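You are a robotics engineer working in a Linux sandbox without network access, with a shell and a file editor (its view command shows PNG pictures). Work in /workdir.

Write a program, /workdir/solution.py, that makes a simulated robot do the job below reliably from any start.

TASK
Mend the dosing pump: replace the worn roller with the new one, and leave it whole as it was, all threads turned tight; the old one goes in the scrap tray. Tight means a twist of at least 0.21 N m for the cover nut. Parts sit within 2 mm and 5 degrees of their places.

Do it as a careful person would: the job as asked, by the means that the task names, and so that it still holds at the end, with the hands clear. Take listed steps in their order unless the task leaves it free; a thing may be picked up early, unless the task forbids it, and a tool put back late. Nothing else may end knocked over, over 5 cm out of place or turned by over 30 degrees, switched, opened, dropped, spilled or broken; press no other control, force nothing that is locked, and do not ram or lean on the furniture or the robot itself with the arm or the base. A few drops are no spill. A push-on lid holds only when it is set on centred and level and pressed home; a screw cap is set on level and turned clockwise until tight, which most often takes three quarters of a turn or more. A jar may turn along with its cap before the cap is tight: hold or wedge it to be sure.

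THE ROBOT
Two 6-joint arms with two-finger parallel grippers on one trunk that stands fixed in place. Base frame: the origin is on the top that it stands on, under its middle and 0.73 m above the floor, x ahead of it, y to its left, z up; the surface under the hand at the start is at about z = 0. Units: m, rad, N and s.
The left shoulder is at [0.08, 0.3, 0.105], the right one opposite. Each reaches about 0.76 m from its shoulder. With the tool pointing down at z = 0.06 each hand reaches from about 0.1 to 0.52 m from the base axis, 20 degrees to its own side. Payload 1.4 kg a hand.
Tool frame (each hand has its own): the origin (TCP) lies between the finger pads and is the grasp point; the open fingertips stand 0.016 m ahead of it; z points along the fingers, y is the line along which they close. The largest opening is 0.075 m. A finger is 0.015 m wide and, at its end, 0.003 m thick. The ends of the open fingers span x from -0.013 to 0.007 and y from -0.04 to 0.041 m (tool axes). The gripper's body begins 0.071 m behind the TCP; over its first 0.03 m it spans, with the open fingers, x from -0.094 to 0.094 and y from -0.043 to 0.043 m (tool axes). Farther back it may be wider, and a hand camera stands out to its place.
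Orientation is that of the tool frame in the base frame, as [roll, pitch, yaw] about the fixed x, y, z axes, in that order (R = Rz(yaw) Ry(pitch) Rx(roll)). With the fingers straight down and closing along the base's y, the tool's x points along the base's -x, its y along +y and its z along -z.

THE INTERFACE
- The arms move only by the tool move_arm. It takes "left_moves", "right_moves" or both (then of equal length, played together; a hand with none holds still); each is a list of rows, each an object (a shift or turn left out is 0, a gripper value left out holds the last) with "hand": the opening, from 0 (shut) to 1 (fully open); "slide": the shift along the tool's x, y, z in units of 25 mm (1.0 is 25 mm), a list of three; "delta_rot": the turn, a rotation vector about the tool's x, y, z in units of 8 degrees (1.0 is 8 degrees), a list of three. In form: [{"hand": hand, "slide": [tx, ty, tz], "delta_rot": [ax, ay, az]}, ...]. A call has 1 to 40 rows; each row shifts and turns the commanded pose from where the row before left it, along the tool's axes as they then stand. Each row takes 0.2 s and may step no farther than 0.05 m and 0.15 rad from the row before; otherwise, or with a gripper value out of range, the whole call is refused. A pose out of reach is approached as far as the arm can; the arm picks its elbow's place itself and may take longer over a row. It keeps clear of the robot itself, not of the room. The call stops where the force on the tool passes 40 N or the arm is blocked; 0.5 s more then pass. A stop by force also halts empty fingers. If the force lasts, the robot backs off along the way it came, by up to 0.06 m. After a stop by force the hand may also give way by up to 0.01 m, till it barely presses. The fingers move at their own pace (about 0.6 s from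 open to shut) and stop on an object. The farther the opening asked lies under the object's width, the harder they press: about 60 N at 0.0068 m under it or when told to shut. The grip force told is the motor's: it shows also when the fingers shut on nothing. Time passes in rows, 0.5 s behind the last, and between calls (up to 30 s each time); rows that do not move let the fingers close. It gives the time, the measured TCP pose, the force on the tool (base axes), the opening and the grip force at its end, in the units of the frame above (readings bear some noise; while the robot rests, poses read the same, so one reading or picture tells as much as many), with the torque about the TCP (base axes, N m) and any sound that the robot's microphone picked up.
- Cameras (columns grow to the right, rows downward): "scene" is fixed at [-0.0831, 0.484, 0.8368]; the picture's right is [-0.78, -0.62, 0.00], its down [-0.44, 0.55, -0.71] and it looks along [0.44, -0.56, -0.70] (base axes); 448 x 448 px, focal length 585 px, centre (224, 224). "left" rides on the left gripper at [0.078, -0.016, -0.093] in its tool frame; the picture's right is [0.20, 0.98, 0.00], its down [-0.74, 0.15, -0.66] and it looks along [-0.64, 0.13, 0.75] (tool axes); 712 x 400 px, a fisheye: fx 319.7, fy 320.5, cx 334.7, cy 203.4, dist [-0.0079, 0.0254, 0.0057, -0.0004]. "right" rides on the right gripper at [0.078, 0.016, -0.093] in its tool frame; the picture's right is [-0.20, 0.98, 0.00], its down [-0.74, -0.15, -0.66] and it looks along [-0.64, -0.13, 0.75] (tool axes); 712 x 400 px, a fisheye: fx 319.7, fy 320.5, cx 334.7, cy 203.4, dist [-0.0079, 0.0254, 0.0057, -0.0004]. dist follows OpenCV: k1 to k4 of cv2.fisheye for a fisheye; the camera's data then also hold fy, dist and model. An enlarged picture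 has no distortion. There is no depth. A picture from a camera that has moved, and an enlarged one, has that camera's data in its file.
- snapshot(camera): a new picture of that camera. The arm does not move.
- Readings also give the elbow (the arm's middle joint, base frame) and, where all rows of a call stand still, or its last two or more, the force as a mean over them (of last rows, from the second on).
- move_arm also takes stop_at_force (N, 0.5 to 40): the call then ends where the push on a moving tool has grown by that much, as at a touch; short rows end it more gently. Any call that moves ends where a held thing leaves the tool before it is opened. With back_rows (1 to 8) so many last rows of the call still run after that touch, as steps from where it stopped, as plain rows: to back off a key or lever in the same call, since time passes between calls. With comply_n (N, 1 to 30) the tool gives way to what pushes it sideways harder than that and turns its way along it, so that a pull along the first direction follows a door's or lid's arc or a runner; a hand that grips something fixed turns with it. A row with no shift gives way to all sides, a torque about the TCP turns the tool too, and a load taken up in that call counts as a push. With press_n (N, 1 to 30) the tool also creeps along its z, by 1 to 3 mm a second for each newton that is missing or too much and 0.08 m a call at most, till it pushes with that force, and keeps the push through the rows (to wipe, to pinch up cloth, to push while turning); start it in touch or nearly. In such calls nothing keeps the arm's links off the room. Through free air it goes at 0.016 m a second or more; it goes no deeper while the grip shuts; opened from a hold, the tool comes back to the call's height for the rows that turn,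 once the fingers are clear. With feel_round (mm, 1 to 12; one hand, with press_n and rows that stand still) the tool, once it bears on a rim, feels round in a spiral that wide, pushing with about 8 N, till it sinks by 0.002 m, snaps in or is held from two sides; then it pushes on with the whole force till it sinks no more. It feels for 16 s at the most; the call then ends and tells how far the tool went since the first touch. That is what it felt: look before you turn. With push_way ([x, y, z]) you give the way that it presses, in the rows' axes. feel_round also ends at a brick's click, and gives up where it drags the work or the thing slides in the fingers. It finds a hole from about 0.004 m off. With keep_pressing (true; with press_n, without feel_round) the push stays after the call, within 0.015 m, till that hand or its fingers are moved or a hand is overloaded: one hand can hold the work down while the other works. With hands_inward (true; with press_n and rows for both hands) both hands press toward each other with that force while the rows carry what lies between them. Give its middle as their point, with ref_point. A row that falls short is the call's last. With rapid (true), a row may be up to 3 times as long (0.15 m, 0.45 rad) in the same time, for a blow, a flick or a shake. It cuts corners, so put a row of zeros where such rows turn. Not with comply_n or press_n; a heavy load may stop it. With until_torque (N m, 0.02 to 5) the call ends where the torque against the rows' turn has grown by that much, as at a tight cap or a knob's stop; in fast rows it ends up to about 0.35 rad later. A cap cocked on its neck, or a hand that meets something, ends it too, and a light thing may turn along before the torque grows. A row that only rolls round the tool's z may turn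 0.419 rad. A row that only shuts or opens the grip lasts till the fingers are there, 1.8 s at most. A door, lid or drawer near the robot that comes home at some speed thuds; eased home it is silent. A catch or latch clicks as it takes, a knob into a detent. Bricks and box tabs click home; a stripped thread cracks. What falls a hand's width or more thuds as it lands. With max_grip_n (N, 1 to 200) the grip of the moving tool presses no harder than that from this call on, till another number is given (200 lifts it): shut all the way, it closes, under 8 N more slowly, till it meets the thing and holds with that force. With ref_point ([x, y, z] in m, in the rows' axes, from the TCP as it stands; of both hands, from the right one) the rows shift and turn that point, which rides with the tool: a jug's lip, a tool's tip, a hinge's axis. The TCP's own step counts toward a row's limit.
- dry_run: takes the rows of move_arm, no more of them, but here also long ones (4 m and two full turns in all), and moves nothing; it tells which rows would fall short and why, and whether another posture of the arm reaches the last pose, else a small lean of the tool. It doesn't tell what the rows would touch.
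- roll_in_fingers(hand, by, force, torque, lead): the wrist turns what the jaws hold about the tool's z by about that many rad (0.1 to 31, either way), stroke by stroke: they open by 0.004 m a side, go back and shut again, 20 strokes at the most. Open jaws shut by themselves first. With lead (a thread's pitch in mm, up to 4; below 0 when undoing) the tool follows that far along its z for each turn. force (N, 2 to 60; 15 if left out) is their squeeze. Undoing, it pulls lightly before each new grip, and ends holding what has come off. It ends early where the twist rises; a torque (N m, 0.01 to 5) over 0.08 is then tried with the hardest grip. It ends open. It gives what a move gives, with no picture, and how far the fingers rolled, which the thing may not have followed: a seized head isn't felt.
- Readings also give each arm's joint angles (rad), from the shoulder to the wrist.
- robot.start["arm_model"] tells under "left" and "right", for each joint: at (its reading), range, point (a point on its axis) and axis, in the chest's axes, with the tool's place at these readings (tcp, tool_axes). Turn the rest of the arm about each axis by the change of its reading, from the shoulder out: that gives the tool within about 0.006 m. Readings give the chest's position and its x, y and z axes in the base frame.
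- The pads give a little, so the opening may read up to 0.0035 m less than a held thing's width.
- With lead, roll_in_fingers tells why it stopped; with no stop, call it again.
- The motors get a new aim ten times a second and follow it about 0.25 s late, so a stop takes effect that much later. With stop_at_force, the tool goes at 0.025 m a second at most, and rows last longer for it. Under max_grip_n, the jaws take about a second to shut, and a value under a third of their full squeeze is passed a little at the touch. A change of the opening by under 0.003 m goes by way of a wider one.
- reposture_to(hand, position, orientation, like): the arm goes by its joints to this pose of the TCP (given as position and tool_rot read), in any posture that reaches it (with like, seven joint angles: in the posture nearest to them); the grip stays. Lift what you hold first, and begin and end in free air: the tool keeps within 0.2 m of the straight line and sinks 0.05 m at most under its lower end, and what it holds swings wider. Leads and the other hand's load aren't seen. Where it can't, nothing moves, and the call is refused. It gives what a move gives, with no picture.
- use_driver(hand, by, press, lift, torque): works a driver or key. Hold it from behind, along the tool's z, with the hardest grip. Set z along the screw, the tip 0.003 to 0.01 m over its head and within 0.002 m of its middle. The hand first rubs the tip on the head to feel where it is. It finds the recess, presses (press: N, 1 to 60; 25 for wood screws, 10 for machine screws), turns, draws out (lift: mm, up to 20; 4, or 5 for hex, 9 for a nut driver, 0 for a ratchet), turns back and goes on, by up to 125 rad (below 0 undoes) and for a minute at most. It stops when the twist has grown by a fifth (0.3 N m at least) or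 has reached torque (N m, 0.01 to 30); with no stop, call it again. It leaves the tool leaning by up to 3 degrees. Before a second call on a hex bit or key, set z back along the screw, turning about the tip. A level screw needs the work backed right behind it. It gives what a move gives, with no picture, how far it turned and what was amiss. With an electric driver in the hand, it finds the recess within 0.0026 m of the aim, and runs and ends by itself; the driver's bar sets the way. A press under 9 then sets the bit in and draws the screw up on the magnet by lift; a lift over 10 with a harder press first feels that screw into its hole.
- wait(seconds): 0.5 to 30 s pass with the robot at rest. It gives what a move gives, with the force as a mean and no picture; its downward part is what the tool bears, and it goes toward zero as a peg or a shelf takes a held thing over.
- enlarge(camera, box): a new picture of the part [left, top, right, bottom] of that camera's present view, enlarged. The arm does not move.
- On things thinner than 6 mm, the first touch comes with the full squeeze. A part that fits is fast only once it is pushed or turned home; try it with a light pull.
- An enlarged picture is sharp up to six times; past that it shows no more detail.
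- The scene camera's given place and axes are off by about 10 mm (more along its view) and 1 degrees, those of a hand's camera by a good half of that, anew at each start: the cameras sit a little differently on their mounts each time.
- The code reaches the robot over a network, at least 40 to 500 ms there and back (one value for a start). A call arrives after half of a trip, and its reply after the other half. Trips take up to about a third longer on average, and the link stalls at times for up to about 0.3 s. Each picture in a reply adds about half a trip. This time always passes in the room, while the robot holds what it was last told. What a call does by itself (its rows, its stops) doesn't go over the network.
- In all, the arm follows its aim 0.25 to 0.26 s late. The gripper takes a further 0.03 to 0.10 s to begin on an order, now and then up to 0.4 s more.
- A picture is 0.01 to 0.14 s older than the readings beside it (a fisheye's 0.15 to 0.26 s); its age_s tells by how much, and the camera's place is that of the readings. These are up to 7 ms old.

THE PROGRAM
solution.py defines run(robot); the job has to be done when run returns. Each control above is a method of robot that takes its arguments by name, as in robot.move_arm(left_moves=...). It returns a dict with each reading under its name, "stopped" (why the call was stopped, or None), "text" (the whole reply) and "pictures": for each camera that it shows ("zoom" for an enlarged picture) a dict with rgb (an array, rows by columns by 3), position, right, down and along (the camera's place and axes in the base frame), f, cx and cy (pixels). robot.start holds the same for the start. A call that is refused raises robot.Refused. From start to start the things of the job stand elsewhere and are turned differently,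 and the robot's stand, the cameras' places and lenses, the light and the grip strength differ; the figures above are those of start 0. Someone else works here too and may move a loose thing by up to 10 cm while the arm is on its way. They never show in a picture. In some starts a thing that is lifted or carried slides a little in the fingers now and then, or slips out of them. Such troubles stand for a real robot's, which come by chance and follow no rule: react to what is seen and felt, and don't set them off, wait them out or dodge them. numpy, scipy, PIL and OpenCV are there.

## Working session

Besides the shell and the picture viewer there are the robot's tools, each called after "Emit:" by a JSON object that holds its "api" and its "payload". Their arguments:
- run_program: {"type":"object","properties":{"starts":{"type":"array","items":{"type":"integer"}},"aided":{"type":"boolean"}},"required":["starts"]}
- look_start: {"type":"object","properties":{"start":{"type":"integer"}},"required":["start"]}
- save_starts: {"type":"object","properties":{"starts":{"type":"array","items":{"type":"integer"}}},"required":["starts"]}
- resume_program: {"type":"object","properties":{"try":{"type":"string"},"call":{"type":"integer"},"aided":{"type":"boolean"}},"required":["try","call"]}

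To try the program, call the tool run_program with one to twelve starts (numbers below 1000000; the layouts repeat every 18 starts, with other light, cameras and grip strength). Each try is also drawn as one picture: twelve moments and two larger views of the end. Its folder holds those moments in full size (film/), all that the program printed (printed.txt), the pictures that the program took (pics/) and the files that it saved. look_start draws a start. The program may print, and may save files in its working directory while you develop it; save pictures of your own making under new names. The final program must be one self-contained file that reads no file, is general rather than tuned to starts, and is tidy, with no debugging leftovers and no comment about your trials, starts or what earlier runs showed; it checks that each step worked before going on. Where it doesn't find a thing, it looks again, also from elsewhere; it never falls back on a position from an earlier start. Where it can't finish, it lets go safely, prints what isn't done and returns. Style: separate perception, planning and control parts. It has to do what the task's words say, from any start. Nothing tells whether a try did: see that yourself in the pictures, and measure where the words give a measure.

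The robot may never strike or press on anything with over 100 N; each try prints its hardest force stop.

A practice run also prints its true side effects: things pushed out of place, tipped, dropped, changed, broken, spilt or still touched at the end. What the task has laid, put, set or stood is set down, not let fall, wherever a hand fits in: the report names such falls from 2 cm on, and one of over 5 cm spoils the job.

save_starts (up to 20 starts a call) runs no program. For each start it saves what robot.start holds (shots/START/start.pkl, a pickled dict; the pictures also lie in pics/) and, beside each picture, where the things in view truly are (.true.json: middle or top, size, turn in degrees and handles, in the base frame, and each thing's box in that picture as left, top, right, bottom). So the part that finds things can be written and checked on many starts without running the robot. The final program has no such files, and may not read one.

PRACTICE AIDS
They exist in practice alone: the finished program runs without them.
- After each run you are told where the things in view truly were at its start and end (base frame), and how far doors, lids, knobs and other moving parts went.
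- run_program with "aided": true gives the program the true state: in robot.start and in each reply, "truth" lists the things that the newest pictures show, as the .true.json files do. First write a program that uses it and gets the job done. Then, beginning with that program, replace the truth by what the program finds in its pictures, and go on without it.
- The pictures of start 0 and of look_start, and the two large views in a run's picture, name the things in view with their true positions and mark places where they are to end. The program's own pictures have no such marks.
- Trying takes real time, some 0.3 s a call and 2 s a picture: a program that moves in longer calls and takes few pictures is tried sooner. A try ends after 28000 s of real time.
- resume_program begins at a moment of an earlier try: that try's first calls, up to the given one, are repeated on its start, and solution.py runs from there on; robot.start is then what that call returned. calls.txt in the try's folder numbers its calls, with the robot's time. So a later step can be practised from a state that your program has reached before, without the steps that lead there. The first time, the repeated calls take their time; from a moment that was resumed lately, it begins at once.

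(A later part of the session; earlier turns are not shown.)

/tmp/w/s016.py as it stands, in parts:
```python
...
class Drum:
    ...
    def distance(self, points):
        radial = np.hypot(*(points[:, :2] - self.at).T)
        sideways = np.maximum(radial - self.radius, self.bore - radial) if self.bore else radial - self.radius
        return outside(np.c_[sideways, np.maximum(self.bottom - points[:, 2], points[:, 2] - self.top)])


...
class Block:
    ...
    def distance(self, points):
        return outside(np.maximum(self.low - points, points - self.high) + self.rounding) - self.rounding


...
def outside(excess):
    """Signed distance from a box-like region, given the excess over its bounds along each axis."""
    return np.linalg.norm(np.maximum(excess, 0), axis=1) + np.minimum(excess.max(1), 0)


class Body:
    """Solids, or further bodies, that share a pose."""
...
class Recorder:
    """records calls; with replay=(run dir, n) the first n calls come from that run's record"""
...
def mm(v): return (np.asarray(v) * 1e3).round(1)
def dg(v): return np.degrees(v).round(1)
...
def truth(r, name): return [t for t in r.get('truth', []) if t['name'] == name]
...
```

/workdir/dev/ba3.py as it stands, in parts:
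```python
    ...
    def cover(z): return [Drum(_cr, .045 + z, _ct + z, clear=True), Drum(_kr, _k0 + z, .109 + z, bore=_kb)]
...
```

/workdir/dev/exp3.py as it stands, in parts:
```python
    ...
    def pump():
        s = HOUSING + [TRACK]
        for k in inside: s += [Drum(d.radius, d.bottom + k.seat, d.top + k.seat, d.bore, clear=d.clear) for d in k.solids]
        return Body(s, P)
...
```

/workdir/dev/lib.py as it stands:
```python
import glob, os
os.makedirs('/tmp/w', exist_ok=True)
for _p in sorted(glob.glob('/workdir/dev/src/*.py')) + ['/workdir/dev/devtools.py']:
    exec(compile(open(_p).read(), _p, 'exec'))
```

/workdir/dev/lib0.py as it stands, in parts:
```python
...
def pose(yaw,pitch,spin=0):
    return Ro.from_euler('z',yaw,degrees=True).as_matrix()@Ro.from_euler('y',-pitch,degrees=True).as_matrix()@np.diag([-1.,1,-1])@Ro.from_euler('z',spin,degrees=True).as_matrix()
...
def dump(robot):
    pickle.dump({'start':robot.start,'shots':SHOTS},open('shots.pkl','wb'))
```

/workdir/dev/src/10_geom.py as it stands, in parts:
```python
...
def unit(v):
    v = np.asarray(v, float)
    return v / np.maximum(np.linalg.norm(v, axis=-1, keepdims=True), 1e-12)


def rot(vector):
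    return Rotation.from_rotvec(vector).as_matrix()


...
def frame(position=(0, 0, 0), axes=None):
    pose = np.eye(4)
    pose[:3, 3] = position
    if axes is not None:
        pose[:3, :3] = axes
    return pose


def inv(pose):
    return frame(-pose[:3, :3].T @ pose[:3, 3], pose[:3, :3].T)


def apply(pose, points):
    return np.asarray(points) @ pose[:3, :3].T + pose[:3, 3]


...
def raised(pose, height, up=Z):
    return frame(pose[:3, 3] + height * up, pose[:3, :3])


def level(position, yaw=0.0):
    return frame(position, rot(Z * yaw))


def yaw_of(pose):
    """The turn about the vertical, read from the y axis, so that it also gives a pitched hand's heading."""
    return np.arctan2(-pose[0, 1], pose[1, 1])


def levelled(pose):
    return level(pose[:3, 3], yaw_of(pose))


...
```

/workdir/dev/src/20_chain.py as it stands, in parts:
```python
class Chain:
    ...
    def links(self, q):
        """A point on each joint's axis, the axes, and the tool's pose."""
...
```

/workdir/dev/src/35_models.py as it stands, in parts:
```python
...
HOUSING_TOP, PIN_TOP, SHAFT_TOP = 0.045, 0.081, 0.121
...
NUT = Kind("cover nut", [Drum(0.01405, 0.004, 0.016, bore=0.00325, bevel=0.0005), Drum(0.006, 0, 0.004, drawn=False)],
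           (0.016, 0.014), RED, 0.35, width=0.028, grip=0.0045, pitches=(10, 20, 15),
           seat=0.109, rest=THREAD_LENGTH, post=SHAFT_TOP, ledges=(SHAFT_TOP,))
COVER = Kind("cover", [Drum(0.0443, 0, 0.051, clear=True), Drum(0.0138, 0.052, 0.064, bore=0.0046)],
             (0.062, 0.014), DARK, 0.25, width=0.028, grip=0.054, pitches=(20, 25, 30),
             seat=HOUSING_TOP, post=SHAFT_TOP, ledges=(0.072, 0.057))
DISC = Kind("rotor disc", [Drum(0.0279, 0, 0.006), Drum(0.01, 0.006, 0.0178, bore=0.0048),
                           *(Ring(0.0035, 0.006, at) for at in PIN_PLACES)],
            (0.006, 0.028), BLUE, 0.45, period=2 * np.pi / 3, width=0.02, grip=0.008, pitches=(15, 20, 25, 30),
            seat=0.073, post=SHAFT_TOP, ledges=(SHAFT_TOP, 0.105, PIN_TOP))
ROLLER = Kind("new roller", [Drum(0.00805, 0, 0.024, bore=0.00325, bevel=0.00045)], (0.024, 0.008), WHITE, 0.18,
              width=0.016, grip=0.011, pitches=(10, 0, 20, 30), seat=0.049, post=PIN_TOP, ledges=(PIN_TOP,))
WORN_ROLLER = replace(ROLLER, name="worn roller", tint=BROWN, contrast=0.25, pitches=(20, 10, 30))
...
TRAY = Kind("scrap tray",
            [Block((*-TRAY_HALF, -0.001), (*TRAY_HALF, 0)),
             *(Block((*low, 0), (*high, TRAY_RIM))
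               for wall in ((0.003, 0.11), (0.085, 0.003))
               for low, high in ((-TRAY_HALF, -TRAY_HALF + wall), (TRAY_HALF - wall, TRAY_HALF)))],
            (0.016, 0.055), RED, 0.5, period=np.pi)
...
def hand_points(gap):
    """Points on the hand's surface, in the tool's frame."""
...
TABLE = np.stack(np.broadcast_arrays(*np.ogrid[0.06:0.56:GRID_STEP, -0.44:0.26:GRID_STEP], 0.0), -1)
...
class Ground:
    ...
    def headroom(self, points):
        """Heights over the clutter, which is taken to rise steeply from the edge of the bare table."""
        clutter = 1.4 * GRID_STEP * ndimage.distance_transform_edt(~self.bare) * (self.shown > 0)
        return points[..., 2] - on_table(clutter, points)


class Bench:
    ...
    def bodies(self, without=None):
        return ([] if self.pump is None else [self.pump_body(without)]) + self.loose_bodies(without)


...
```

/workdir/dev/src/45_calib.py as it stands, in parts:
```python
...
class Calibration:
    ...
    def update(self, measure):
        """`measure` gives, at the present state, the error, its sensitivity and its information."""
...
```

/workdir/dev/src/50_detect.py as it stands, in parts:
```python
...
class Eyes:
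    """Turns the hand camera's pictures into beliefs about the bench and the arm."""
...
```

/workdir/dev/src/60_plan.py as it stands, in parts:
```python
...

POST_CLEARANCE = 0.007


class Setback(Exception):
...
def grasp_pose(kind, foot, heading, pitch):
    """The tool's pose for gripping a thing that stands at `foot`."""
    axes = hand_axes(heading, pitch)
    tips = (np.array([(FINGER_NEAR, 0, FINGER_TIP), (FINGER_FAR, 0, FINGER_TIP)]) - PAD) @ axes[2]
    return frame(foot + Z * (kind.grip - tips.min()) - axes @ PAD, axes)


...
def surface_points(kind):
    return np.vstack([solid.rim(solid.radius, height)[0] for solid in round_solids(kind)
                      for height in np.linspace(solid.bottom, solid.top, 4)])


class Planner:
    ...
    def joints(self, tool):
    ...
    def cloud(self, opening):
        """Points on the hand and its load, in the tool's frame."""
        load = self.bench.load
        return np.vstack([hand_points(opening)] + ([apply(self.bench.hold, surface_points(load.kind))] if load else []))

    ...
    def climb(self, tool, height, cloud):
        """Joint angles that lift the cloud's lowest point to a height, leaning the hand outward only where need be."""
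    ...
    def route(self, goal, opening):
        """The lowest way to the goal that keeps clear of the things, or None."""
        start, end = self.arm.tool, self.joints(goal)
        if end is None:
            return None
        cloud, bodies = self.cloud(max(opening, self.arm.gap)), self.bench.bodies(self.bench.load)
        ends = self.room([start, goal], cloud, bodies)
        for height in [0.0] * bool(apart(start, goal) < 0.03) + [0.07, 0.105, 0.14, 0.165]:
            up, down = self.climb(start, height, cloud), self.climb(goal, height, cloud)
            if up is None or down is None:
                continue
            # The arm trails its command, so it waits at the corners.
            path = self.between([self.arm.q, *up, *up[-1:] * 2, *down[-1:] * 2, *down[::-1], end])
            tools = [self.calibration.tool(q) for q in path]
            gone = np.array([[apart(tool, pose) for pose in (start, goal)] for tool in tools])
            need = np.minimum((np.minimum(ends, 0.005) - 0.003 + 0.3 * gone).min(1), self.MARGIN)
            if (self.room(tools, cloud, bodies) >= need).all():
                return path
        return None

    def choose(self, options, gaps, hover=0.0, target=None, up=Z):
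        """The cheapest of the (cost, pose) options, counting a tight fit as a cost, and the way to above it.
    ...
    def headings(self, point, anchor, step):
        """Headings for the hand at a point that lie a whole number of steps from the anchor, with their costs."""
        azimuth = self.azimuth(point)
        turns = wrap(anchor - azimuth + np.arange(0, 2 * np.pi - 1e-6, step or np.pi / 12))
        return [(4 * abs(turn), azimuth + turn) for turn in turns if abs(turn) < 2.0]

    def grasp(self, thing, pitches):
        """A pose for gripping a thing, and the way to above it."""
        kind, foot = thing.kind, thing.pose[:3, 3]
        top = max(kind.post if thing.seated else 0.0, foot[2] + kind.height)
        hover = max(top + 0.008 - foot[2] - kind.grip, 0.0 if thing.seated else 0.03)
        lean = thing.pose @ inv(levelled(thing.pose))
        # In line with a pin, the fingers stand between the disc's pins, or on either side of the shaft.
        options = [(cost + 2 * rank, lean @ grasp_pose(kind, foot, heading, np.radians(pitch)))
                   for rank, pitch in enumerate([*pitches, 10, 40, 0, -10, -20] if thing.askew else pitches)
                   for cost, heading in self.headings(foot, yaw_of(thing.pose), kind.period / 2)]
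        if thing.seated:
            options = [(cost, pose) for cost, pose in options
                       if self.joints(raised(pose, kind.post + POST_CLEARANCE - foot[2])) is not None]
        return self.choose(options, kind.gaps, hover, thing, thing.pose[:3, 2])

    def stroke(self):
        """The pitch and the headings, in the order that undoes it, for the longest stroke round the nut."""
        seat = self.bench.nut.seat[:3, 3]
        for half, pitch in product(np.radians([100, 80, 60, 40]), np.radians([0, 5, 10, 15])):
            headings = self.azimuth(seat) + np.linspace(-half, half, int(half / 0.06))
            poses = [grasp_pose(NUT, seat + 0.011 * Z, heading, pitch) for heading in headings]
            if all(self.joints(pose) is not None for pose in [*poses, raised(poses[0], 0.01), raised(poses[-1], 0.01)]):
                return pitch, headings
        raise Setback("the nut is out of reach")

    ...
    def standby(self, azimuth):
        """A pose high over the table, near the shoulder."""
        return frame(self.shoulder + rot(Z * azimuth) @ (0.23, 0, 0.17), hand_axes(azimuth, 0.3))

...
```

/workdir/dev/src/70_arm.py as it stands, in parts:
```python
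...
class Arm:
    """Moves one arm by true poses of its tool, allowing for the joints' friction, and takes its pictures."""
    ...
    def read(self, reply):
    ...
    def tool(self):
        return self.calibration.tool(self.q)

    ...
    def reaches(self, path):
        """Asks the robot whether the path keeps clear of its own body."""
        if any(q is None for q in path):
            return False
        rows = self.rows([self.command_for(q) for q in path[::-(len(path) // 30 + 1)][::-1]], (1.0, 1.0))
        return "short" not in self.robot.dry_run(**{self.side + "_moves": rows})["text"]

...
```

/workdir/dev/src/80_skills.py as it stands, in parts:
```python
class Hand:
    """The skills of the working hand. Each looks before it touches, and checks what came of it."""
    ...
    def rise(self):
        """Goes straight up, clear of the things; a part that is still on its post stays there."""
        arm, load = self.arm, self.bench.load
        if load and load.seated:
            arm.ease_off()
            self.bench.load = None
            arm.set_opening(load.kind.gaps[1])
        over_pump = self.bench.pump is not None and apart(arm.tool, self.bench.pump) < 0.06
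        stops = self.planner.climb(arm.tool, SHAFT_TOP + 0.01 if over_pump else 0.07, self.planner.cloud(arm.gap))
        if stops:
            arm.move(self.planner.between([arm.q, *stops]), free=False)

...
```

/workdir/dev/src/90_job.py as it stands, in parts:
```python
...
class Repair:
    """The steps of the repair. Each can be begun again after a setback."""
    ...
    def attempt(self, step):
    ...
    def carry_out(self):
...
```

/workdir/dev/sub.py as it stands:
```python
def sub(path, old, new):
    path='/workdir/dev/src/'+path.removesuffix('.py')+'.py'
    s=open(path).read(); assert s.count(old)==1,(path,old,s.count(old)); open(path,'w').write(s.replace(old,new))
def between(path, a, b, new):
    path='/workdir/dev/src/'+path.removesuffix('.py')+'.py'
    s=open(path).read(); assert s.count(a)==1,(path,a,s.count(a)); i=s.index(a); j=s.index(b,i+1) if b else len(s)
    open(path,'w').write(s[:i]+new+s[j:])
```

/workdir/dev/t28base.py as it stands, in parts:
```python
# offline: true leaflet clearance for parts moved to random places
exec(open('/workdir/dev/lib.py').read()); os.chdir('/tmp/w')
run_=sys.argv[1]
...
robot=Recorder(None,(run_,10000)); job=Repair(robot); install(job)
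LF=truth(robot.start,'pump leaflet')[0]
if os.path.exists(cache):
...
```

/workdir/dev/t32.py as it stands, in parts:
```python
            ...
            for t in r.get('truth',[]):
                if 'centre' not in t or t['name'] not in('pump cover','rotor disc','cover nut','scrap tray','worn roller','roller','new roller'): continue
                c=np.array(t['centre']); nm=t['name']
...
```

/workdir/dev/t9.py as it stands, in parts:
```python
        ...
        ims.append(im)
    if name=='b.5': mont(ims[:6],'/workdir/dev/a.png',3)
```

```bash
cd /workdir/dev; cp -r src old/src_029; cat > t33.py <<'EOF'
# offline: the real control flow on a kinematic arm, with a part moved to random places
exec(open('/workdir/dev/lib.py').read()); os.chdir('/tmp/w')
run_=sys.argv[1]; N=int(sys.argv[2]); which=sys.argv[3].split(',') if len(sys.argv)>3 else ['tray','roller','disc','cover','nut']
import pickle, copy, time
cache='/tmp/w/states_%s.pkl'%run_
robot=Recorder(None,(run_,10000 if not os.path.exists(cache) else 1)); job=Repair(robot)
LF=truth(robot.start,'pump leaflet')[0]; PUMP=np.array(truth(robot.start,'cover nut')[0]['centre'])*[1,1,0]
NAMES=dict(nut=NUT,cover=COVER,disc=DISC,worn=WORN_ROLLER,roller=ROLLER,tray=TRAY)
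if not os.path.exists(cache):
    S={}
    class Done(BaseException): pass
    def snap(k): S.setdefault(k,pickle.dumps(dict(bench=job.bench.__dict__,cal=job.arm.calibration.__dict__,q=job.arm.q)))
    po=Repair.put_on; sc=Repair.scrap_worn_roller; pu=Hand.pick_up
    def put_on(self,t):
        snap([k for k in NAMES if NAMES[k] is t.kind][0])
        if t is self.bench.nut: raise Done
        po(self,t)
    def pick_up(self,t):
        if t is self.bench.worn: snap('tray')
        pu(self,t)
    Repair.put_on=put_on; Hand.pick_up=pick_up
    try: job.carry_out()
    except Done: pass
    Repair.put_on=po; Hand.pick_up=pu
    pickle.dump(S,open(cache,'wb'))
S=pickle.load(open(cache,'rb'))
b,arm,pl,hand=job.bench,job.arm,job.planner,job.hand
def restore(k):
    st=pickle.loads(S[k]); b.__dict__.update(st['bench']); arm.calibration.__dict__.update(st['cal']); arm.q=st['q']
    for n in NAMES: getattr(b,n).kind=NAMES[n]
    arm.stopped=None; arm.gap=arm.opening=.03
def true(p): return apply(inv(b.pump),p)@rot(Z*yaw_of(b.pump)).T+PUMP
def leaf(p):
    p=apply(inv(b.pump),p)+PUMP
    l=(p-LF['centre'])@rot(Z*np.radians(LF['yaw']+90)); n=unit([-.265,0,.193])
    return outside(np.c_[np.abs(l@n+.0)-.002,np.abs(l[:,1])-.21,np.abs(l@np.array([n[2],0,-n[0]]))-.164])
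W={}
def move(self,path,free=True):
    self.stopped=None
    if not b.load: self.gap=self.opening
    c=pl.cloud(self.gap); P=np.array([apply(self.calibration.tool(q),c) for q in path]).reshape(-1,3)
    W['leaf']=min(W['leaf'],leaf(P).min()); T=apply(inv(b.pump),P)+PUMP
    W['side']=min(W['side'],T[:,1].min()); W['mast']=min(W['mast'],np.hypot(*T[:,:2].T).min())
    E=np.array([self.chain.links(q)[0][2] for q in path]); W['ex']=min(W['ex'],E[:,0].min()); W['ey']=min(W['ey'],E[:,1].min())
    self.q=path[-1]; return True
def set_opening(self,o): self.opening=o; self.gap=o or W['width']-.0015
Arm.move=move; Arm.set_opening=set_opening
Arm.reaches=lambda s,p: all(q is not None for q in p)
Eyes.see_again=Eyes.see_seated=lambda s,t: True
def ml(self,near_pump=False): b.load.pose=self.load_pose; return True
Hand.measure_load=ml; Repair.see_tray=lambda s: None
sh=Hand.shut
def shut(self,t): W['width']=t.kind.width; sh(self,t)
Hand.shut=shut
msgs=[]; print0=print
def print(*a): msgs.append(' '.join(map(str,a))[9:22])
rng=np.random.default_rng(1)
for k in which:
    restore(k); home=getattr(b,k).pose.copy(); n=0; bad=0; lo=[]; t0=time.process_time(); extra=0
    while n<N:
        restore(k); t=getattr(b,k)
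        a=rng.uniform(0,6.3); r=rng.uniform(.04,.1); t.pose=frame(r*np.array([np.cos(a),np.sin(a),0]))@home
        pts=apply(t.pose,surface_points(t.kind) if k!='tray' else np.array([(x,y,z) for x in np.linspace(-.0425,.0425,8) for y in np.linspace(-.055,.055,9) for z in (.002,.028)]))
        T=apply(inv(b.pump),pts)+PUMP
        if leaf(pts).min()<.015 or Body(b.bodies(t)).distance(pts).min()<.015 or np.hypot(*T[:,:2].T).min()<.07 or T[:,1].min()<-.44 or T[:,1].max()>.19: continue
        n+=1; p=true(t.pose[:3,3]); W.update(leaf=1,side=0,mast=1,ex=1,ey=1); msgs.clear()
        ok=job.attempt(job.scrap_worn_roller if k=='tray' else lambda: job.put_on(t))
        bad+=not ok; lo.append(W['leaf']); extra+=bool(msgs)
        if not ok or W['leaf']<.006 or (msgs and os.environ.get('V')): print0('RES   ',run_,k,p[:2].round(3),'ok' if ok else 'FAIL',{k:round(v*1e3) for k,v in W.items() if k!='width'},msgs)
    print0('RES',run_,k,true(home[:3,3])[:2].round(3),'fail',bad,'retry',extra,'of',N,'leaf',mm(min(lo)),'cpu %.1f'%((time.process_time()-t0)/N))
EOF
(for s in 50 51 52 53 54 55 56 57 58 59 60 61; do echo 025_start$s; done) > /tmp/w/runs.txt
time (cat /tmp/w/runs.txt | OMP_NUM_THREADS=1 OPENBLAS_NUM_THREADS=1 timeout 560 xargs -P 2 -I{} sh -c 'python3 t33.py {} 1 cover > /tmp/w/t33_{}.txt 2>&1'); tail -qn 2 /tmp/w/t33_025*.txt | cut -c1-250
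```

```text
RES 025_start50 cover [ 0.38  -0.296] fail 0 retry 1 of 1 leaf 47.5 cpu 3.2
RES    025_start51 cover [ 0.243 -0.258] FAIL {'leaf': 149, 'side': -322, 'mast': 179, 'ex': 11, 'ey': -329} ['there is no c', 'there is no c', 'there is no c', 'there is no c', 'there is no c', 'there is no c']
RES 025_start51 cover [ 0.34 -0.25] fail 1 retry 1 of 1 leaf 149.0 cpu 24.5
RES    025_start52 cover [ 0.234 -0.253] FAIL {'leaf': 164, 'side': -334, 'mast': 189, 'ex': 6, 'ey': -319} ['there is no c', 'there is no c', 'there is no c', 'there is no c', 'there is no c', 'there is no c']
RES 025_start52 cover [ 0.331 -0.245] fail 1 retry 1 of 1 leaf 164.5 cpu 30.2
RES    025_start53 cover [ 0.236 -0.256] FAIL {'leaf': 157, 'side': -325, 'mast': 186, 'ex': 9, 'ey': -320} ['there is no c', 'there is no c', 'there is no c', 'there is no c', 'there is no c', 'there is no c']
RES 025_start53 cover [ 0.332 -0.248] fail 1 retry 1 of 1 leaf 156.8 cpu 30.1
RES    025_start54 cover [ 0.243 -0.251] FAIL {'leaf': 146, 'side': -329, 'mast': 185, 'ex': 11, 'ey': -320} ['there is no c', 'there is no c', 'there is no c', 'there is no c', 'there is no c', 'there is no c']
RES 025_start54 cover [ 0.34  -0.243] fail 1 retry 1 of 1 leaf 146.4 cpu 33.5
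RES    025_start55 cover [ 0.232 -0.257] FAIL {'leaf': 146, 'side': -333, 'mast': 183, 'ex': 5, 'ey': -320} ['there is no c', 'there is no c', 'there is no c', 'there is no c', 'there is no c', 'there is no c']
RES 025_start55 cover [ 0.329 -0.249] fail 1 retry 1 of 1 leaf 146.4 cpu 31.8
RES 025_start56 cover [0.144 0.029] fail 0 retry 0 of 1 leaf 91.5 cpu 0.9
RES 025_start57 cover [ 0.193 -0.072] fail 0 retry 1 of 1 leaf 103.0 cpu 3.9
RES 025_start58 cover [ 0.145 -0.032] fail 0 retry 0 of 1 leaf 92.3 cpu 0.9
RES    025_start59 cover [ 0.207 -0.255] FAIL {'leaf': 111, 'side': -323, 'mast': 164, 'ex': 3, 'ey': -331} ['there is no c', 'there is no c', 'there is no c', 'there is no c', 'there is no c', 'there is no c']
RES 025_start59 cover [ 0.304 -0.247] fail 1 retry 1 of 1 leaf 110.9 cpu 22.8
RES    025_start60 cover [ 0.233 -0.319] FAIL {'leaf': 173, 'side': -477, 'mast': 239, 'ex': 9, 'ey': -301} ['there is no c', 'there is no c', 'there is no c', 'there is no c', 'there is no c', 'there is no c']
RES 025_start60 cover [ 0.33  -0.311] fail 1 retry 1 of 1 leaf 173.1 cpu 34.6
RES    025_start61 cover [ 0.213 -0.298] FAIL {'leaf': 169, 'side': -247, 'mast': 217, 'ex': 75, 'ey': -287} ['the place is ', 'the place is ', 'the place is ', 'the place is ', 'the place is ', 'the place is ']
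RES 025_start61 cover [ 0.31 -0.29] fail 1 retry 1 of 1 leaf 169.1 cpu 0.3
real	5m16.749s
user	10m7.245s
sys	0m5.104s
```

```bash
cd /workdir/dev; ls; diff -r src old/src_029 && echo same; cat sub.py; ls /tmp/w/states_* | wc -l
```

```text
004_start4.png
004_start9.png
L
a.png
ba1.pkl
ba1.py
ba2.pkl
ba2.py
ba3.py
build.py
devtools.py
dump.py
edge0.py
exp1.py
exp2.py
exp3.py
exp4.py
exp5.py
exp6.py
exp7.py
exp7_tail.py
exp8_tail.py
exp9_tail.py
fing.py
fing2.py
fing3.py
fr.py
full.py
inj_bias.py
inj_drop.py
inj_drop2.py
inj_drop3.py
inj_quick.py
kerr.py
kerr2.py
kin.py
lib.py
lib0.py
mont.py
old
ov.py
ov0.png
ov1.png
pic.py
rec.py
replay.py
src
sub.py
t1.py
t10.py
t11.py
t12.py
t13.py
t14.py
t15.py
t16.py
t17.py
t18.py
t19.py
t2.py
t20.py
t21.py
t22.py
t23.py
t24.py
t25.py
t26.py
t27.py
t28.py
t28base.py
t29.py
t3.py
t30.py
t31.py
t32.py
t33.py
t4.py
t5.py
t6.py
t7.py
t8.py
t9.py
trace.py
same
def sub(path, old, new):
    path='/workdir/dev/src/'+path.removesuffix('.py')+'.py'
    s=open(path).read(); assert s.count(old)==1,(path,old,s.count(old)); open(path,'w').write(s.replace(old,new))
def between(path, a, b, new):
    path='/workdir/dev/src/'+path.removesuffix('.py')+'.py'
    s=open(path).read(); assert s.count(a)==1,(path,a,s.count(a)); i=s.index(a); j=s.index(b,i+1) if b else len(s)
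    open(path,'w').write(s[:i]+new+s[j:])
12
```

```bash
cd /workdir/dev; cat src/10_geom.py
```

```text
from dataclasses import dataclass, replace
from itertools import product

import cv2
import numpy as np
from scipy import ndimage
from scipy.spatial import ConvexHull
from scipy.spatial.transform import Rotation

# ======================================================================================
# Geometry
# ======================================================================================

X, Y, Z = np.eye(3)


def unit(v):
    v = np.asarray(v, float)
    return v / np.maximum(np.linalg.norm(v, axis=-1, keepdims=True), 1e-12)


def rot(vector):
    return Rotation.from_rotvec(vector).as_matrix()


def rotvec(matrix):
    return Rotation.from_matrix(matrix[:3, :3]).as_rotvec()


def frame(position=(0, 0, 0), axes=None):
    pose = np.eye(4)
    pose[:3, 3] = position
    if axes is not None:
        pose[:3, :3] = axes
    return pose


def inv(pose):
    return frame(-pose[:3, :3].T @ pose[:3, 3], pose[:3, :3].T)


def apply(pose, points):
    return np.asarray(points) @ pose[:3, :3].T + pose[:3, 3]


def nudged(pose, step):
    """The pose shifted and turned about its own origin, along the axes of its parent frame."""
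    return frame(pose[:3, 3] + step[:3], rot(step[3:]) @ pose[:3, :3])


def difference(pose, other):
    """The step that nudges `other` into `pose`."""
    return np.r_[pose[:3, 3] - other[:3, 3], rotvec(pose[:3, :3] @ other[:3, :3].T)]


def wrap(angle, period=2 * np.pi):
    return (angle + period / 2) % period - period / 2


def raised(pose, height, up=Z):
    return frame(pose[:3, 3] + height * up, pose[:3, :3])


def level(position, yaw=0.0):
    return frame(position, rot(Z * yaw))


def yaw_of(pose):
    """The turn about the vertical, read from the y axis, so that it also gives a pitched hand's heading."""
    return np.arctan2(-pose[0, 1], pose[1, 1])


def levelled(pose):
    return level(pose[:3, 3], yaw_of(pose))


def tilt_of(pose):
    return np.arccos(np.clip(pose[2, 2], -1, 1))


def circle(radius, count):
    angles = np.linspace(0, 2 * np.pi, count, endpoint=False)
    return radius * np.c_[np.cos(angles), np.sin(angles), 0 * angles]


def apart(pose, other):
    return np.linalg.norm(pose[:2, 3] - other[:2, 3])
```

```bash
cd /workdir/dev; cat > /tmp/e.py <<'EOF'
from sub import *
between('60_plan','    def grasp(self, thing, pitches):','    def stroke(self):','''    def liftable(self, thing, pose):
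        """Whether the hand, gripping at this pose, can draw the thing off its post or up from the table."""
        if thing.seated:
            return self.joints(raised(pose, thing.kind.post + POST_CLEARANCE - thing.pose[2, 3])) is not None
        cloud = apply(inv(pose) @ thing.pose, surface_points(thing.kind))
        return self.joints(pose) is not None and self.climb(pose, CARRY_HEIGHTS[0], cloud) is not None

    def grasp(self, thing, pitches):
        """A pose for gripping a thing, and the way to above it."""
        kind, foot = thing.kind, thing.pose[:3, 3]
        top = max(kind.post if thing.seated else 0.0, foot[2] + kind.height)
        hover = max(top + 0.008 - foot[2] - kind.grip, 0.0 if thing.seated else 0.03)
        lean = thing.pose @ inv(levelled(thing.pose))
        spare = [] if thing.seated else [pitch for pitch in (10, 0, 40, -10, -20) if pitch not in pitches]
        # In line with a pin, the fingers stand between the disc's pins, or on either side of the shaft.
        options = [(cost + 2 * rank + 4 * (pitch in spare), lean @ grasp_pose(kind, foot, heading, np.radians(pitch)))
                   for rank, pitch in enumerate([*pitches, *spare])
                   for cost, heading in self.headings(foot, yaw_of(thing.pose), kind.period / 2)]
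        options = [(cost, pose) for cost, pose in options if self.liftable(thing, pose)]
        return self.choose(options, kind.gaps, hover, thing, thing.pose[:3, 2])

''')
sub('60_plan','POST_CLEARANCE = 0.007\n','POST_CLEARANCE = 0.007\nCARRY_HEIGHTS = [0.07, 0.105, 0.14, 0.165]  # of the lowest point of the hand and its load\n')
sub('60_plan','+ [0.07, 0.105, 0.14, 0.165]:','+ CARRY_HEIGHTS:')
sub('80_skills','''        stops = self.planner.climb(arm.tool, SHAFT_TOP + 0.01 if over_pump else 0.07, self.planner.cloud(arm.gap))
''','''        height = SHAFT_TOP + 0.01 if over_pump else CARRY_HEIGHTS[0]
        stops = self.planner.climb(arm.tool, height, self.planner.cloud(arm.gap))
''')
EOF
PYTHONPATH=. python3 /tmp/e.py
python3 - <<'EOF'
s=open('/workdir/dev/t33.py').read()
s=s.replace("    except Done: pass\n","    except Done: pass\n    except AssertionError:\n        job.bench.load=None; job.bench.worn.pose=None; job.arm.q=job.planner.joints(job.planner.standby(0.)); snap('cover')\n")
s=s.replace("Arm.reaches=lambda s,p: all(q is not None for q in p)","""def reaches(s,p):
    if any(q is None for q in p): return False
    c=hand_points(.04)[::7]; P=np.array([apply(s.chain.tool(q),c) for q in p]).reshape(-1,3)
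    return np.linalg.norm((P-s.chain.points[0])[:,:2],axis=1).min()>.055 and np.hypot(*P[:,:2].T).min()>.04
Arm.reaches=reaches""")
open('/workdir/dev/t33.py','w').write(s)
EOF
time (cat /tmp/w/runs.txt | V=1 OMP_NUM_THREADS=1 OPENBLAS_NUM_THREADS=1 timeout 560 xargs -P 2 -I{} sh -c 'python3 t33.py {} 4 cover > /tmp/w/t33_{}.txt 2>&1'); cat /tmp/w/t33_025*.txt | cut -c1-250
```

```text
RES    025_start50 cover [ 0.283 -0.304] ok {'leaf': 47, 'side': -404, 'mast': 234, 'ex': 13, 'ey': -304} ['there is no c', 'there is no c']
RES 025_start50 cover [ 0.38  -0.296] fail 0 retry 1 of 4 leaf 16.2 cpu 3.5
RES    025_start51 cover [ 0.243 -0.258] ok {'leaf': 77, 'side': -346, 'mast': 236, 'ex': 25, 'ey': -309} ['there is no c', 'there is no c']
RES 025_start51 cover [ 0.34 -0.25] fail 0 retry 1 of 4 leaf 77.2 cpu 3.1
RES    025_start52 cover [ 0.234 -0.253] ok {'leaf': 109, 'side': -342, 'mast': 172, 'ex': 2, 'ey': -331} ['there is no c', 'there is no c']
RES 025_start52 cover [ 0.331 -0.245] fail 0 retry 1 of 4 leaf 109.3 cpu 3.4
RES    025_start53 cover [ 0.236 -0.256] ok {'leaf': 101, 'side': -341, 'mast': 236, 'ex': 33, 'ey': -307} ['there is no c', 'there is no c']
RES 025_start53 cover [ 0.332 -0.248] fail 0 retry 1 of 4 leaf 101.5 cpu 3.1
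RES    025_start54 cover [ 0.243 -0.251] ok {'leaf': 90, 'side': -343, 'mast': 177, 'ex': 3, 'ey': -328} ['there is no c', 'there is no c']
RES 025_start54 cover [ 0.34  -0.243] fail 0 retry 1 of 4 leaf 75.5 cpu 3.7
RES    025_start55 cover [ 0.232 -0.257] ok {'leaf': 89, 'side': -342, 'mast': 236, 'ex': 39, 'ey': -305} ['there is no c', 'there is no c']
RES 025_start55 cover [ 0.329 -0.249] fail 0 retry 1 of 4 leaf 89.0 cpu 3.3
RES 025_start56 cover [0.144 0.029] fail 0 retry 0 of 4 leaf 91.5 cpu 2.3
RES    025_start57 cover [ 0.097 -0.08 ] ok {'leaf': 103, 'side': -252, 'mast': 58, 'ex': 39, 'ey': -351} ['there is no c', 'there is no c']
RES    025_start57 cover [ 0.154 -0.085] ok {'leaf': 103, 'side': -261, 'mast': 73, 'ex': 36, 'ey': -358} ['there is no c']
RES    025_start57 cover [ 0.196 -0.144] ok {'leaf': 103, 'side': -292, 'mast': 119, 'ex': 11, 'ey': -352} ['there is no c', 'there is no c']
RES 025_start57 cover [ 0.193 -0.072] fail 0 retry 3 of 4 leaf 103.0 cpu 4.2
RES    025_start58 cover [ 0.147 -0.104] ok {'leaf': 92, 'side': -251, 'mast': 57, 'ex': 31, 'ey': -350} ['there is no c', 'there is no c']
RES    025_start58 cover [ 0.083 -0.093] ok {'leaf': 92, 'side': -251, 'mast': 29, 'ex': 46, 'ey': -355} ['there is no c', 'there is no c']
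RES 025_start58 cover [ 0.145 -0.032] fail 0 retry 2 of 4 leaf 92.3 cpu 4.0
RES    025_start59 cover [ 0.207 -0.255] ok {'leaf': 50, 'side': -345, 'mast': 236, 'ex': 18, 'ey': -309} ['there is no c', 'there is no c']
RES 025_start59 cover [ 0.304 -0.247] fail 0 retry 1 of 4 leaf 16.0 cpu 2.7
RES    025_start60 cover [ 0.233 -0.319] ok {'leaf': 95, 'side': -412, 'mast': 230, 'ex': 36, 'ey': -304} ['there is no c', 'there is no c']
RES 025_start60 cover [ 0.33  -0.311] fail 0 retry 1 of 4 leaf 94.7 cpu 2.7
RES    025_start61 cover [ 0.213 -0.298] ok {'leaf': 46, 'side': -385, 'mast': 205, 'ex': 6, 'ey': -307} ['there is no c', 'there is no c']
RES    025_start61 cover [ 0.271 -0.303] ok {'leaf': 46, 'side': -403, 'mast': 205, 'ex': 6, 'ey': -308} ['there is no c', 'there is no c']
RES 025_start61 cover [ 0.31 -0.29] fail 0 retry 2 of 4 leaf 29.0 cpu 3.5
real	1m28.160s
user	2m42.361s
sys	0m1.428s
```

```bash
cd /workdir/dev; (cat /tmp/w/runs.txt | OMP_NUM_THREADS=1 OPENBLAS_NUM_THREADS=1 xargs -P 2 -I{} sh -c 'python3 t33.py {} 12 > /tmp/w/t33_{}.txt 2>&1'; echo done > /tmp/w/t33.done) > /dev/null 2>&1 &
OMP_NUM_THREADS=1 timeout 500 python3 t33.py 029_start63 20 cover 2>&1 | tail -20 | cut -c1-250
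```

```text
RES    029_start63 cover [ 0.49  -0.263] ok {'leaf': -2, 'side': -388, 'mast': 190, 'ex': 33, 'ey': -300} []
RES 029_start63 cover [ 0.421 -0.281] fail 0 retry 0 of 20 leaf -2.0 cpu 2.1
```

```bash
cd /workdir/dev; sed -n '1,/^msgs=/p' t33.py | head -n -1 > t33base.py; cat > t34.py <<'EOF'
exec(open('/workdir/dev/t33base.py').read())
mv=Arm.move
def move(self,path,free=True):
    if len(path)>4:
        c=pl.cloud(self.gap); P=np.array([apply(self.calibration.tool(q),c) for q in path])
        d=leaf(P.reshape(-1,3)).reshape(P.shape[:2]).min(1); h=b.ground.headroom(P).min(1)
        if d.min()<.04: print('load' if b.load else 'free','\n d',(d*1e3).round().astype(int),'\n h',(h*1e3).round().astype(int),'\n z',(P[...,2].min(1)*1e3).round().astype(int))
    return mv(self,path,free)
Arm.move=move
restore('cover'); W.update(leaf=1,side=0,mast=1,ex=1,ey=1)
print(b.pump[:3,3],dg(yaw_of(b.pump)),LF)
b.cover.pose=b.pump@level(np.r_[eval(sys.argv[4]),0]-PUMP)
job.attempt(lambda: job.put_on(b.cover))
cl=-b.ground.headroom(TABLE); im=np.dstack([np.clip(cl*2000,0,255),60*(b.ground.shown>0),120*b.ground.bare]).astype(np.uint8)
T=TABLE.reshape(-1,3); m=np.min([leaf(T+Z*z) for z in np.arange(0,.27,.003)],axis=0).reshape(TABLE.shape[:2])<.001
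im[m&~ndimage.binary_erosion(m)]=255
cv2.imwrite('/workdir/dev/a.png',cv2.resize(im[::-1,::-1],None,fx=2,fy=2,interpolation=0))
EOF
python3 t34.py 029_start63 1 cover '(.49,-.263)' 2>&1 | tail
```

```text
 h [78 72 66 60 54] 
 z [78 72 66 60 54]
load 
 d [-1  2 -1 -1  2] 
 h [ 5 10 15 20 25] 
 z [ 5 10 15 20 25]
load 
 d [  3  14  20  20  20  20  21  23  23  23   8   5  12  22  34  45  58  71  84  98 112 112 112 105] 
 h [ 40  60  80  90 100 110 120 140 140 140 116  85  59  49  56  75  74  95 140 140 140 140 140 128] 
 z [ 40  60  80  90 100 110 120 140 140 140 140 140 140 140 140 140 140 140 140 140 140 140 140 128]
```

View /workdir/dev/a.png

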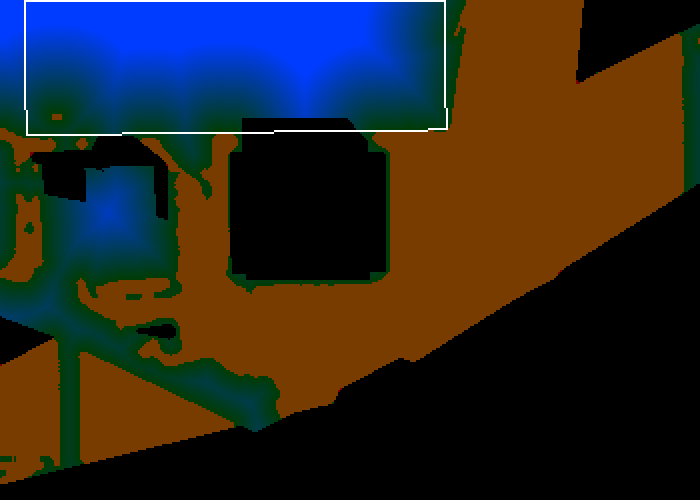

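```bash
for i in $(seq 56); do [ -f /tmp/w/t33.done ] && break; sleep 10; done; cat /tmp/w/t33_025*.txt | cut -c1-230
```

```text
RES 025_start50 tray [0.194 0.101] fail 0 retry 0 of 12 leaf 147.4 cpu 4.6
RES 025_start50 roller [ 0.226 -0.063] fail 0 retry 0 of 12 leaf 138.3 cpu 2.0
RES 025_start50 disc [ 0.397 -0.203] fail 0 retry 0 of 12 leaf 15.4 cpu 8.4
RES 025_start50 cover [ 0.38  -0.296] fail 0 retry 1 of 12 leaf 34.1 cpu 2.4
RES 025_start50 nut [ 0.338 -0.214] fail 0 retry 0 of 12 leaf 16.2 cpu 2.1
RES 025_start51 tray [0.357 0.145] fail 0 retry 0 of 12 leaf 48.4 cpu 4.2
RES 025_start51 roller [ 0.193 -0.105] fail 0 retry 0 of 12 leaf 121.0 cpu 2.0
RES    025_start51 disc [ 0.478 -0.307] ok {'leaf': 5, 'side': -392, 'mast': 189, 'ex': 118, 'ey': -301} []
RES 025_start51 disc [ 0.429 -0.299] fail 0 retry 0 of 12 leaf 5.1 cpu 0.9
RES 025_start51 cover [ 0.34 -0.25] fail 0 retry 4 of 12 leaf 18.9 cpu 3.3
RES 025_start51 nut [ 0.188 -0.021] fail 0 retry 0 of 12 leaf 127.9 cpu 2.4
RES 025_start52 tray [0.327 0.104] fail 0 retry 0 of 12 leaf 42.5 cpu 3.5
RES 025_start52 roller [0.214 0.082] fail 0 retry 0 of 12 leaf 144.1 cpu 2.0
RES 025_start52 disc [ 0.211 -0.074] fail 0 retry 2 of 12 leaf 128.7 cpu 0.9
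RES 025_start52 cover [ 0.331 -0.245] fail 0 retry 1 of 12 leaf 33.5 cpu 2.5
RES 025_start52 nut [ 0.19  -0.015] fail 0 retry 0 of 12 leaf 132.8 cpu 2.3
RES 025_start53 tray [0.315 0.108] fail 0 retry 0 of 12 leaf 32.3 cpu 4.4
RES    025_start53 roller [ 0.451 -0.07 ] ok {'leaf': 1, 'side': -205, 'mast': 171, 'ex': 108, 'ey': -251} []
RES    025_start53 roller [ 0.444 -0.071] ok {'leaf': -1, 'side': -201, 'mast': 189, 'ex': 134, 'ey': -233} []
RES    025_start53 roller [ 0.435 -0.051] ok {'leaf': -2, 'side': -182, 'mast': 189, 'ex': 134, 'ey': -233} []
RES    025_start53 roller [ 0.444 -0.036] ok {'leaf': 3, 'side': -191, 'mast': 189, 'ex': 134, 'ey': -233} []
RES 025_start53 roller [0.423 0.002] fail 0 retry 0 of 12 leaf -1.7 cpu 1.8
RES 025_start53 disc [0.203 0.014] fail 0 retry 0 of 12 leaf 122.4 cpu 0.8
RES 025_start53 cover [ 0.332 -0.248] fail 0 retry 3 of 12 leaf 61.6 cpu 2.8
RES 025_start53 nut [ 0.182 -0.057] fail 0 retry 0 of 12 leaf 136.4 cpu 2.2
RES    025_start54 tray [0.423 0.126] FAIL {'leaf': 146, 'side': -193, 'mast': 73, 'ex': 80, 'ey': -257} ['there is no c', 'there is no c', 'there is no c', 'there is no c', 'there is no c', 'there is no c']
RES    025_start54 tray [0.394 0.141] FAIL {'leaf': 146, 'side': -193, 'mast': 73, 'ex': 80, 'ey': -257} ['there is no c', 'there is no c', 'there is no c', 'there is no c', 'there is no c', 'there is no c']
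RES    025_start54 tray [0.415 0.14 ] FAIL {'leaf': 146, 'side': -193, 'mast': 73, 'ex': 80, 'ey': -257} ['there is no c', 'there is no c', 'there is no c', 'there is no c', 'there is no c', 'there is no c']
RES    025_start54 tray [0.423 0.115] FAIL {'leaf': 146, 'side': -193, 'mast': 73, 'ex': 80, 'ey': -257} ['there is no c', 'there is no c', 'there is no c', 'there is no c', 'there is no c', 'there is no c']
RES    025_start54 tray [0.412 0.114] FAIL {'leaf': 146, 'side': -193, 'mast': 73, 'ex': 80, 'ey': -257} ['there is no c', 'there is no c', 'there is no c', 'there is no c', 'there is no c', 'there is no c']
RES    025_start54 tray [0.42  0.119] FAIL {'leaf': 146, 'side': -193, 'mast': 73, 'ex': 80, 'ey': -257} ['there is no c', 'there is no c', 'there is no c', 'there is no c', 'there is no c', 'there is no c']
RES 025_start54 tray [0.354 0.108] fail 6 retry 6 of 12 leaf 21.4 cpu 10.6
RES 025_start54 roller [0.243 0.048] fail 0 retry 0 of 12 leaf 117.2 cpu 2.0
RES 025_start54 disc [ 0.219 -0.083] fail 0 retry 0 of 12 leaf 103.9 cpu 0.7
RES 025_start54 cover [ 0.34  -0.243] fail 0 retry 0 of 12 leaf 32.8 cpu 2.0
RES 025_start54 nut [ 0.19  -0.034] fail 0 retry 0 of 12 leaf 125.9 cpu 2.2
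RES    025_start55 tray [0.364 0.144] FAIL {'leaf': 146, 'side': -292, 'mast': 169, 'ex': 11, 'ey': -326} ['there is no c', 'there is no c', 'there is no c', 'there is no c', 'there is no c', 'there is no c']
RES 025_start55 tray [0.37  0.104] fail 1 retry 1 of 12 leaf 68.4 cpu 5.3
RES    025_start55 roller [0.431 0.02 ] ok {'leaf': -1, 'side': -158, 'mast': 171, 'ex': 116, 'ey': -247} []
RES    025_start55 roller [ 0.434 -0.124] ok {'leaf': 4, 'side': -223, 'mast': 189, 'ex': 144, 'ey': -238} []
RES    025_start55 roller [ 0.509 -0.026] ok {'leaf': -2, 'side': -145, 'mast': 171, 'ex': 116, 'ey': -247} []
RES    025_start55 roller [ 0.418 -0.149] ok {'leaf': 6, 'side': -253, 'mast': 189, 'ex': 144, 'ey': -250} []
RES    025_start55 roller [ 0.508 -0.052] ok {'leaf': -2, 'side': -172, 'mast': 171, 'ex': 116, 'ey': -247} []
RES    025_start55 roller [ 0.511 -0.031] ok {'leaf': -2, 'side': -148, 'mast': 171, 'ex': 116, 'ey': -247} []
RES    025_start55 roller [ 0.514 -0.101] ok {'leaf': -2, 'side': -248, 'mast': 156, 'ex': 92, 'ey': -266} []
RES    025_start55 roller [ 0.519 -0.09 ] ok {'leaf': -2, 'side': -208, 'mast': 171, 'ex': 116, 'ey': -247} []
RES    025_start55 roller [ 0.508 -0.046] ok {'leaf': -2, 'side': -190, 'mast': 171, 'ex': 116, 'ey': -247} []
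RES    025_start55 roller [ 0.439 -0.138] ok {'leaf': 4, 'side': -237, 'mast': 189, 'ex': 144, 'ey': -243} []
RES 025_start55 roller [ 0.422 -0.07 ] fail 0 retry 0 of 12 leaf -2.0 cpu 1.8
RES 025_start55 disc [0.188 0.031] fail 0 retry 0 of 12 leaf 112.1 cpu 0.8
RES 025_start55 cover [ 0.329 -0.249] fail 0 retry 2 of 12 leaf 53.9 cpu 2.8
RES 025_start55 nut [ 0.189 -0.04 ] fail 0 retry 0 of 12 leaf 125.1 cpu 2.2
RES    025_start58 cover [ 0.147 -0.104] ok {'leaf': 92, 'side': -251, 'mast': 57, 'ex': 31, 'ey': -350} ['there is no c', 'there is no c']
RES    025_start58 cover [ 0.083 -0.093] ok {'leaf': 92, 'side': -251, 'mast': 29, 'ex': 46, 'ey': -355} ['there is no c', 'there is no c']
RES 025_start58 cover [ 0.145 -0.032] fail 0 retry 2 of 4 leaf 92.3 cpu 4.0
RES    025_start59 cover [ 0.207 -0.255] ok {'leaf': 50, 'side': -345, 'mast': 236, 'ex': 18, 'ey': -309} ['there is no c', 'there is no c']
RES 025_start59 cover [ 0.304 -0.247] fail 0 retry 1 of 4 leaf 16.0 cpu 2.7
RES    025_start60 cover [ 0.233 -0.319] ok {'leaf': 95, 'side': -412, 'mast': 230, 'ex': 36, 'ey': -304} ['there is no c', 'there is no c']
RES 025_start60 cover [ 0.33  -0.311] fail 0 retry 1 of 4 leaf 94.7 cpu 2.7
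RES    025_start61 cover [ 0.213 -0.298] ok {'leaf': 46, 'side': -385, 'mast': 205, 'ex': 6, 'ey': -307} ['there is no c', 'there is no c']
RES    025_start61 cover [ 0.271 -0.303] ok {'leaf': 46, 'side': -403, 'mast': 205, 'ex': 6, 'ey': -308} ['there is no c', 'there is no c']
RES 025_start61 cover [ 0.31 -0.29] fail 0 retry 2 of 4 leaf 29.0 cpu 3.5
```

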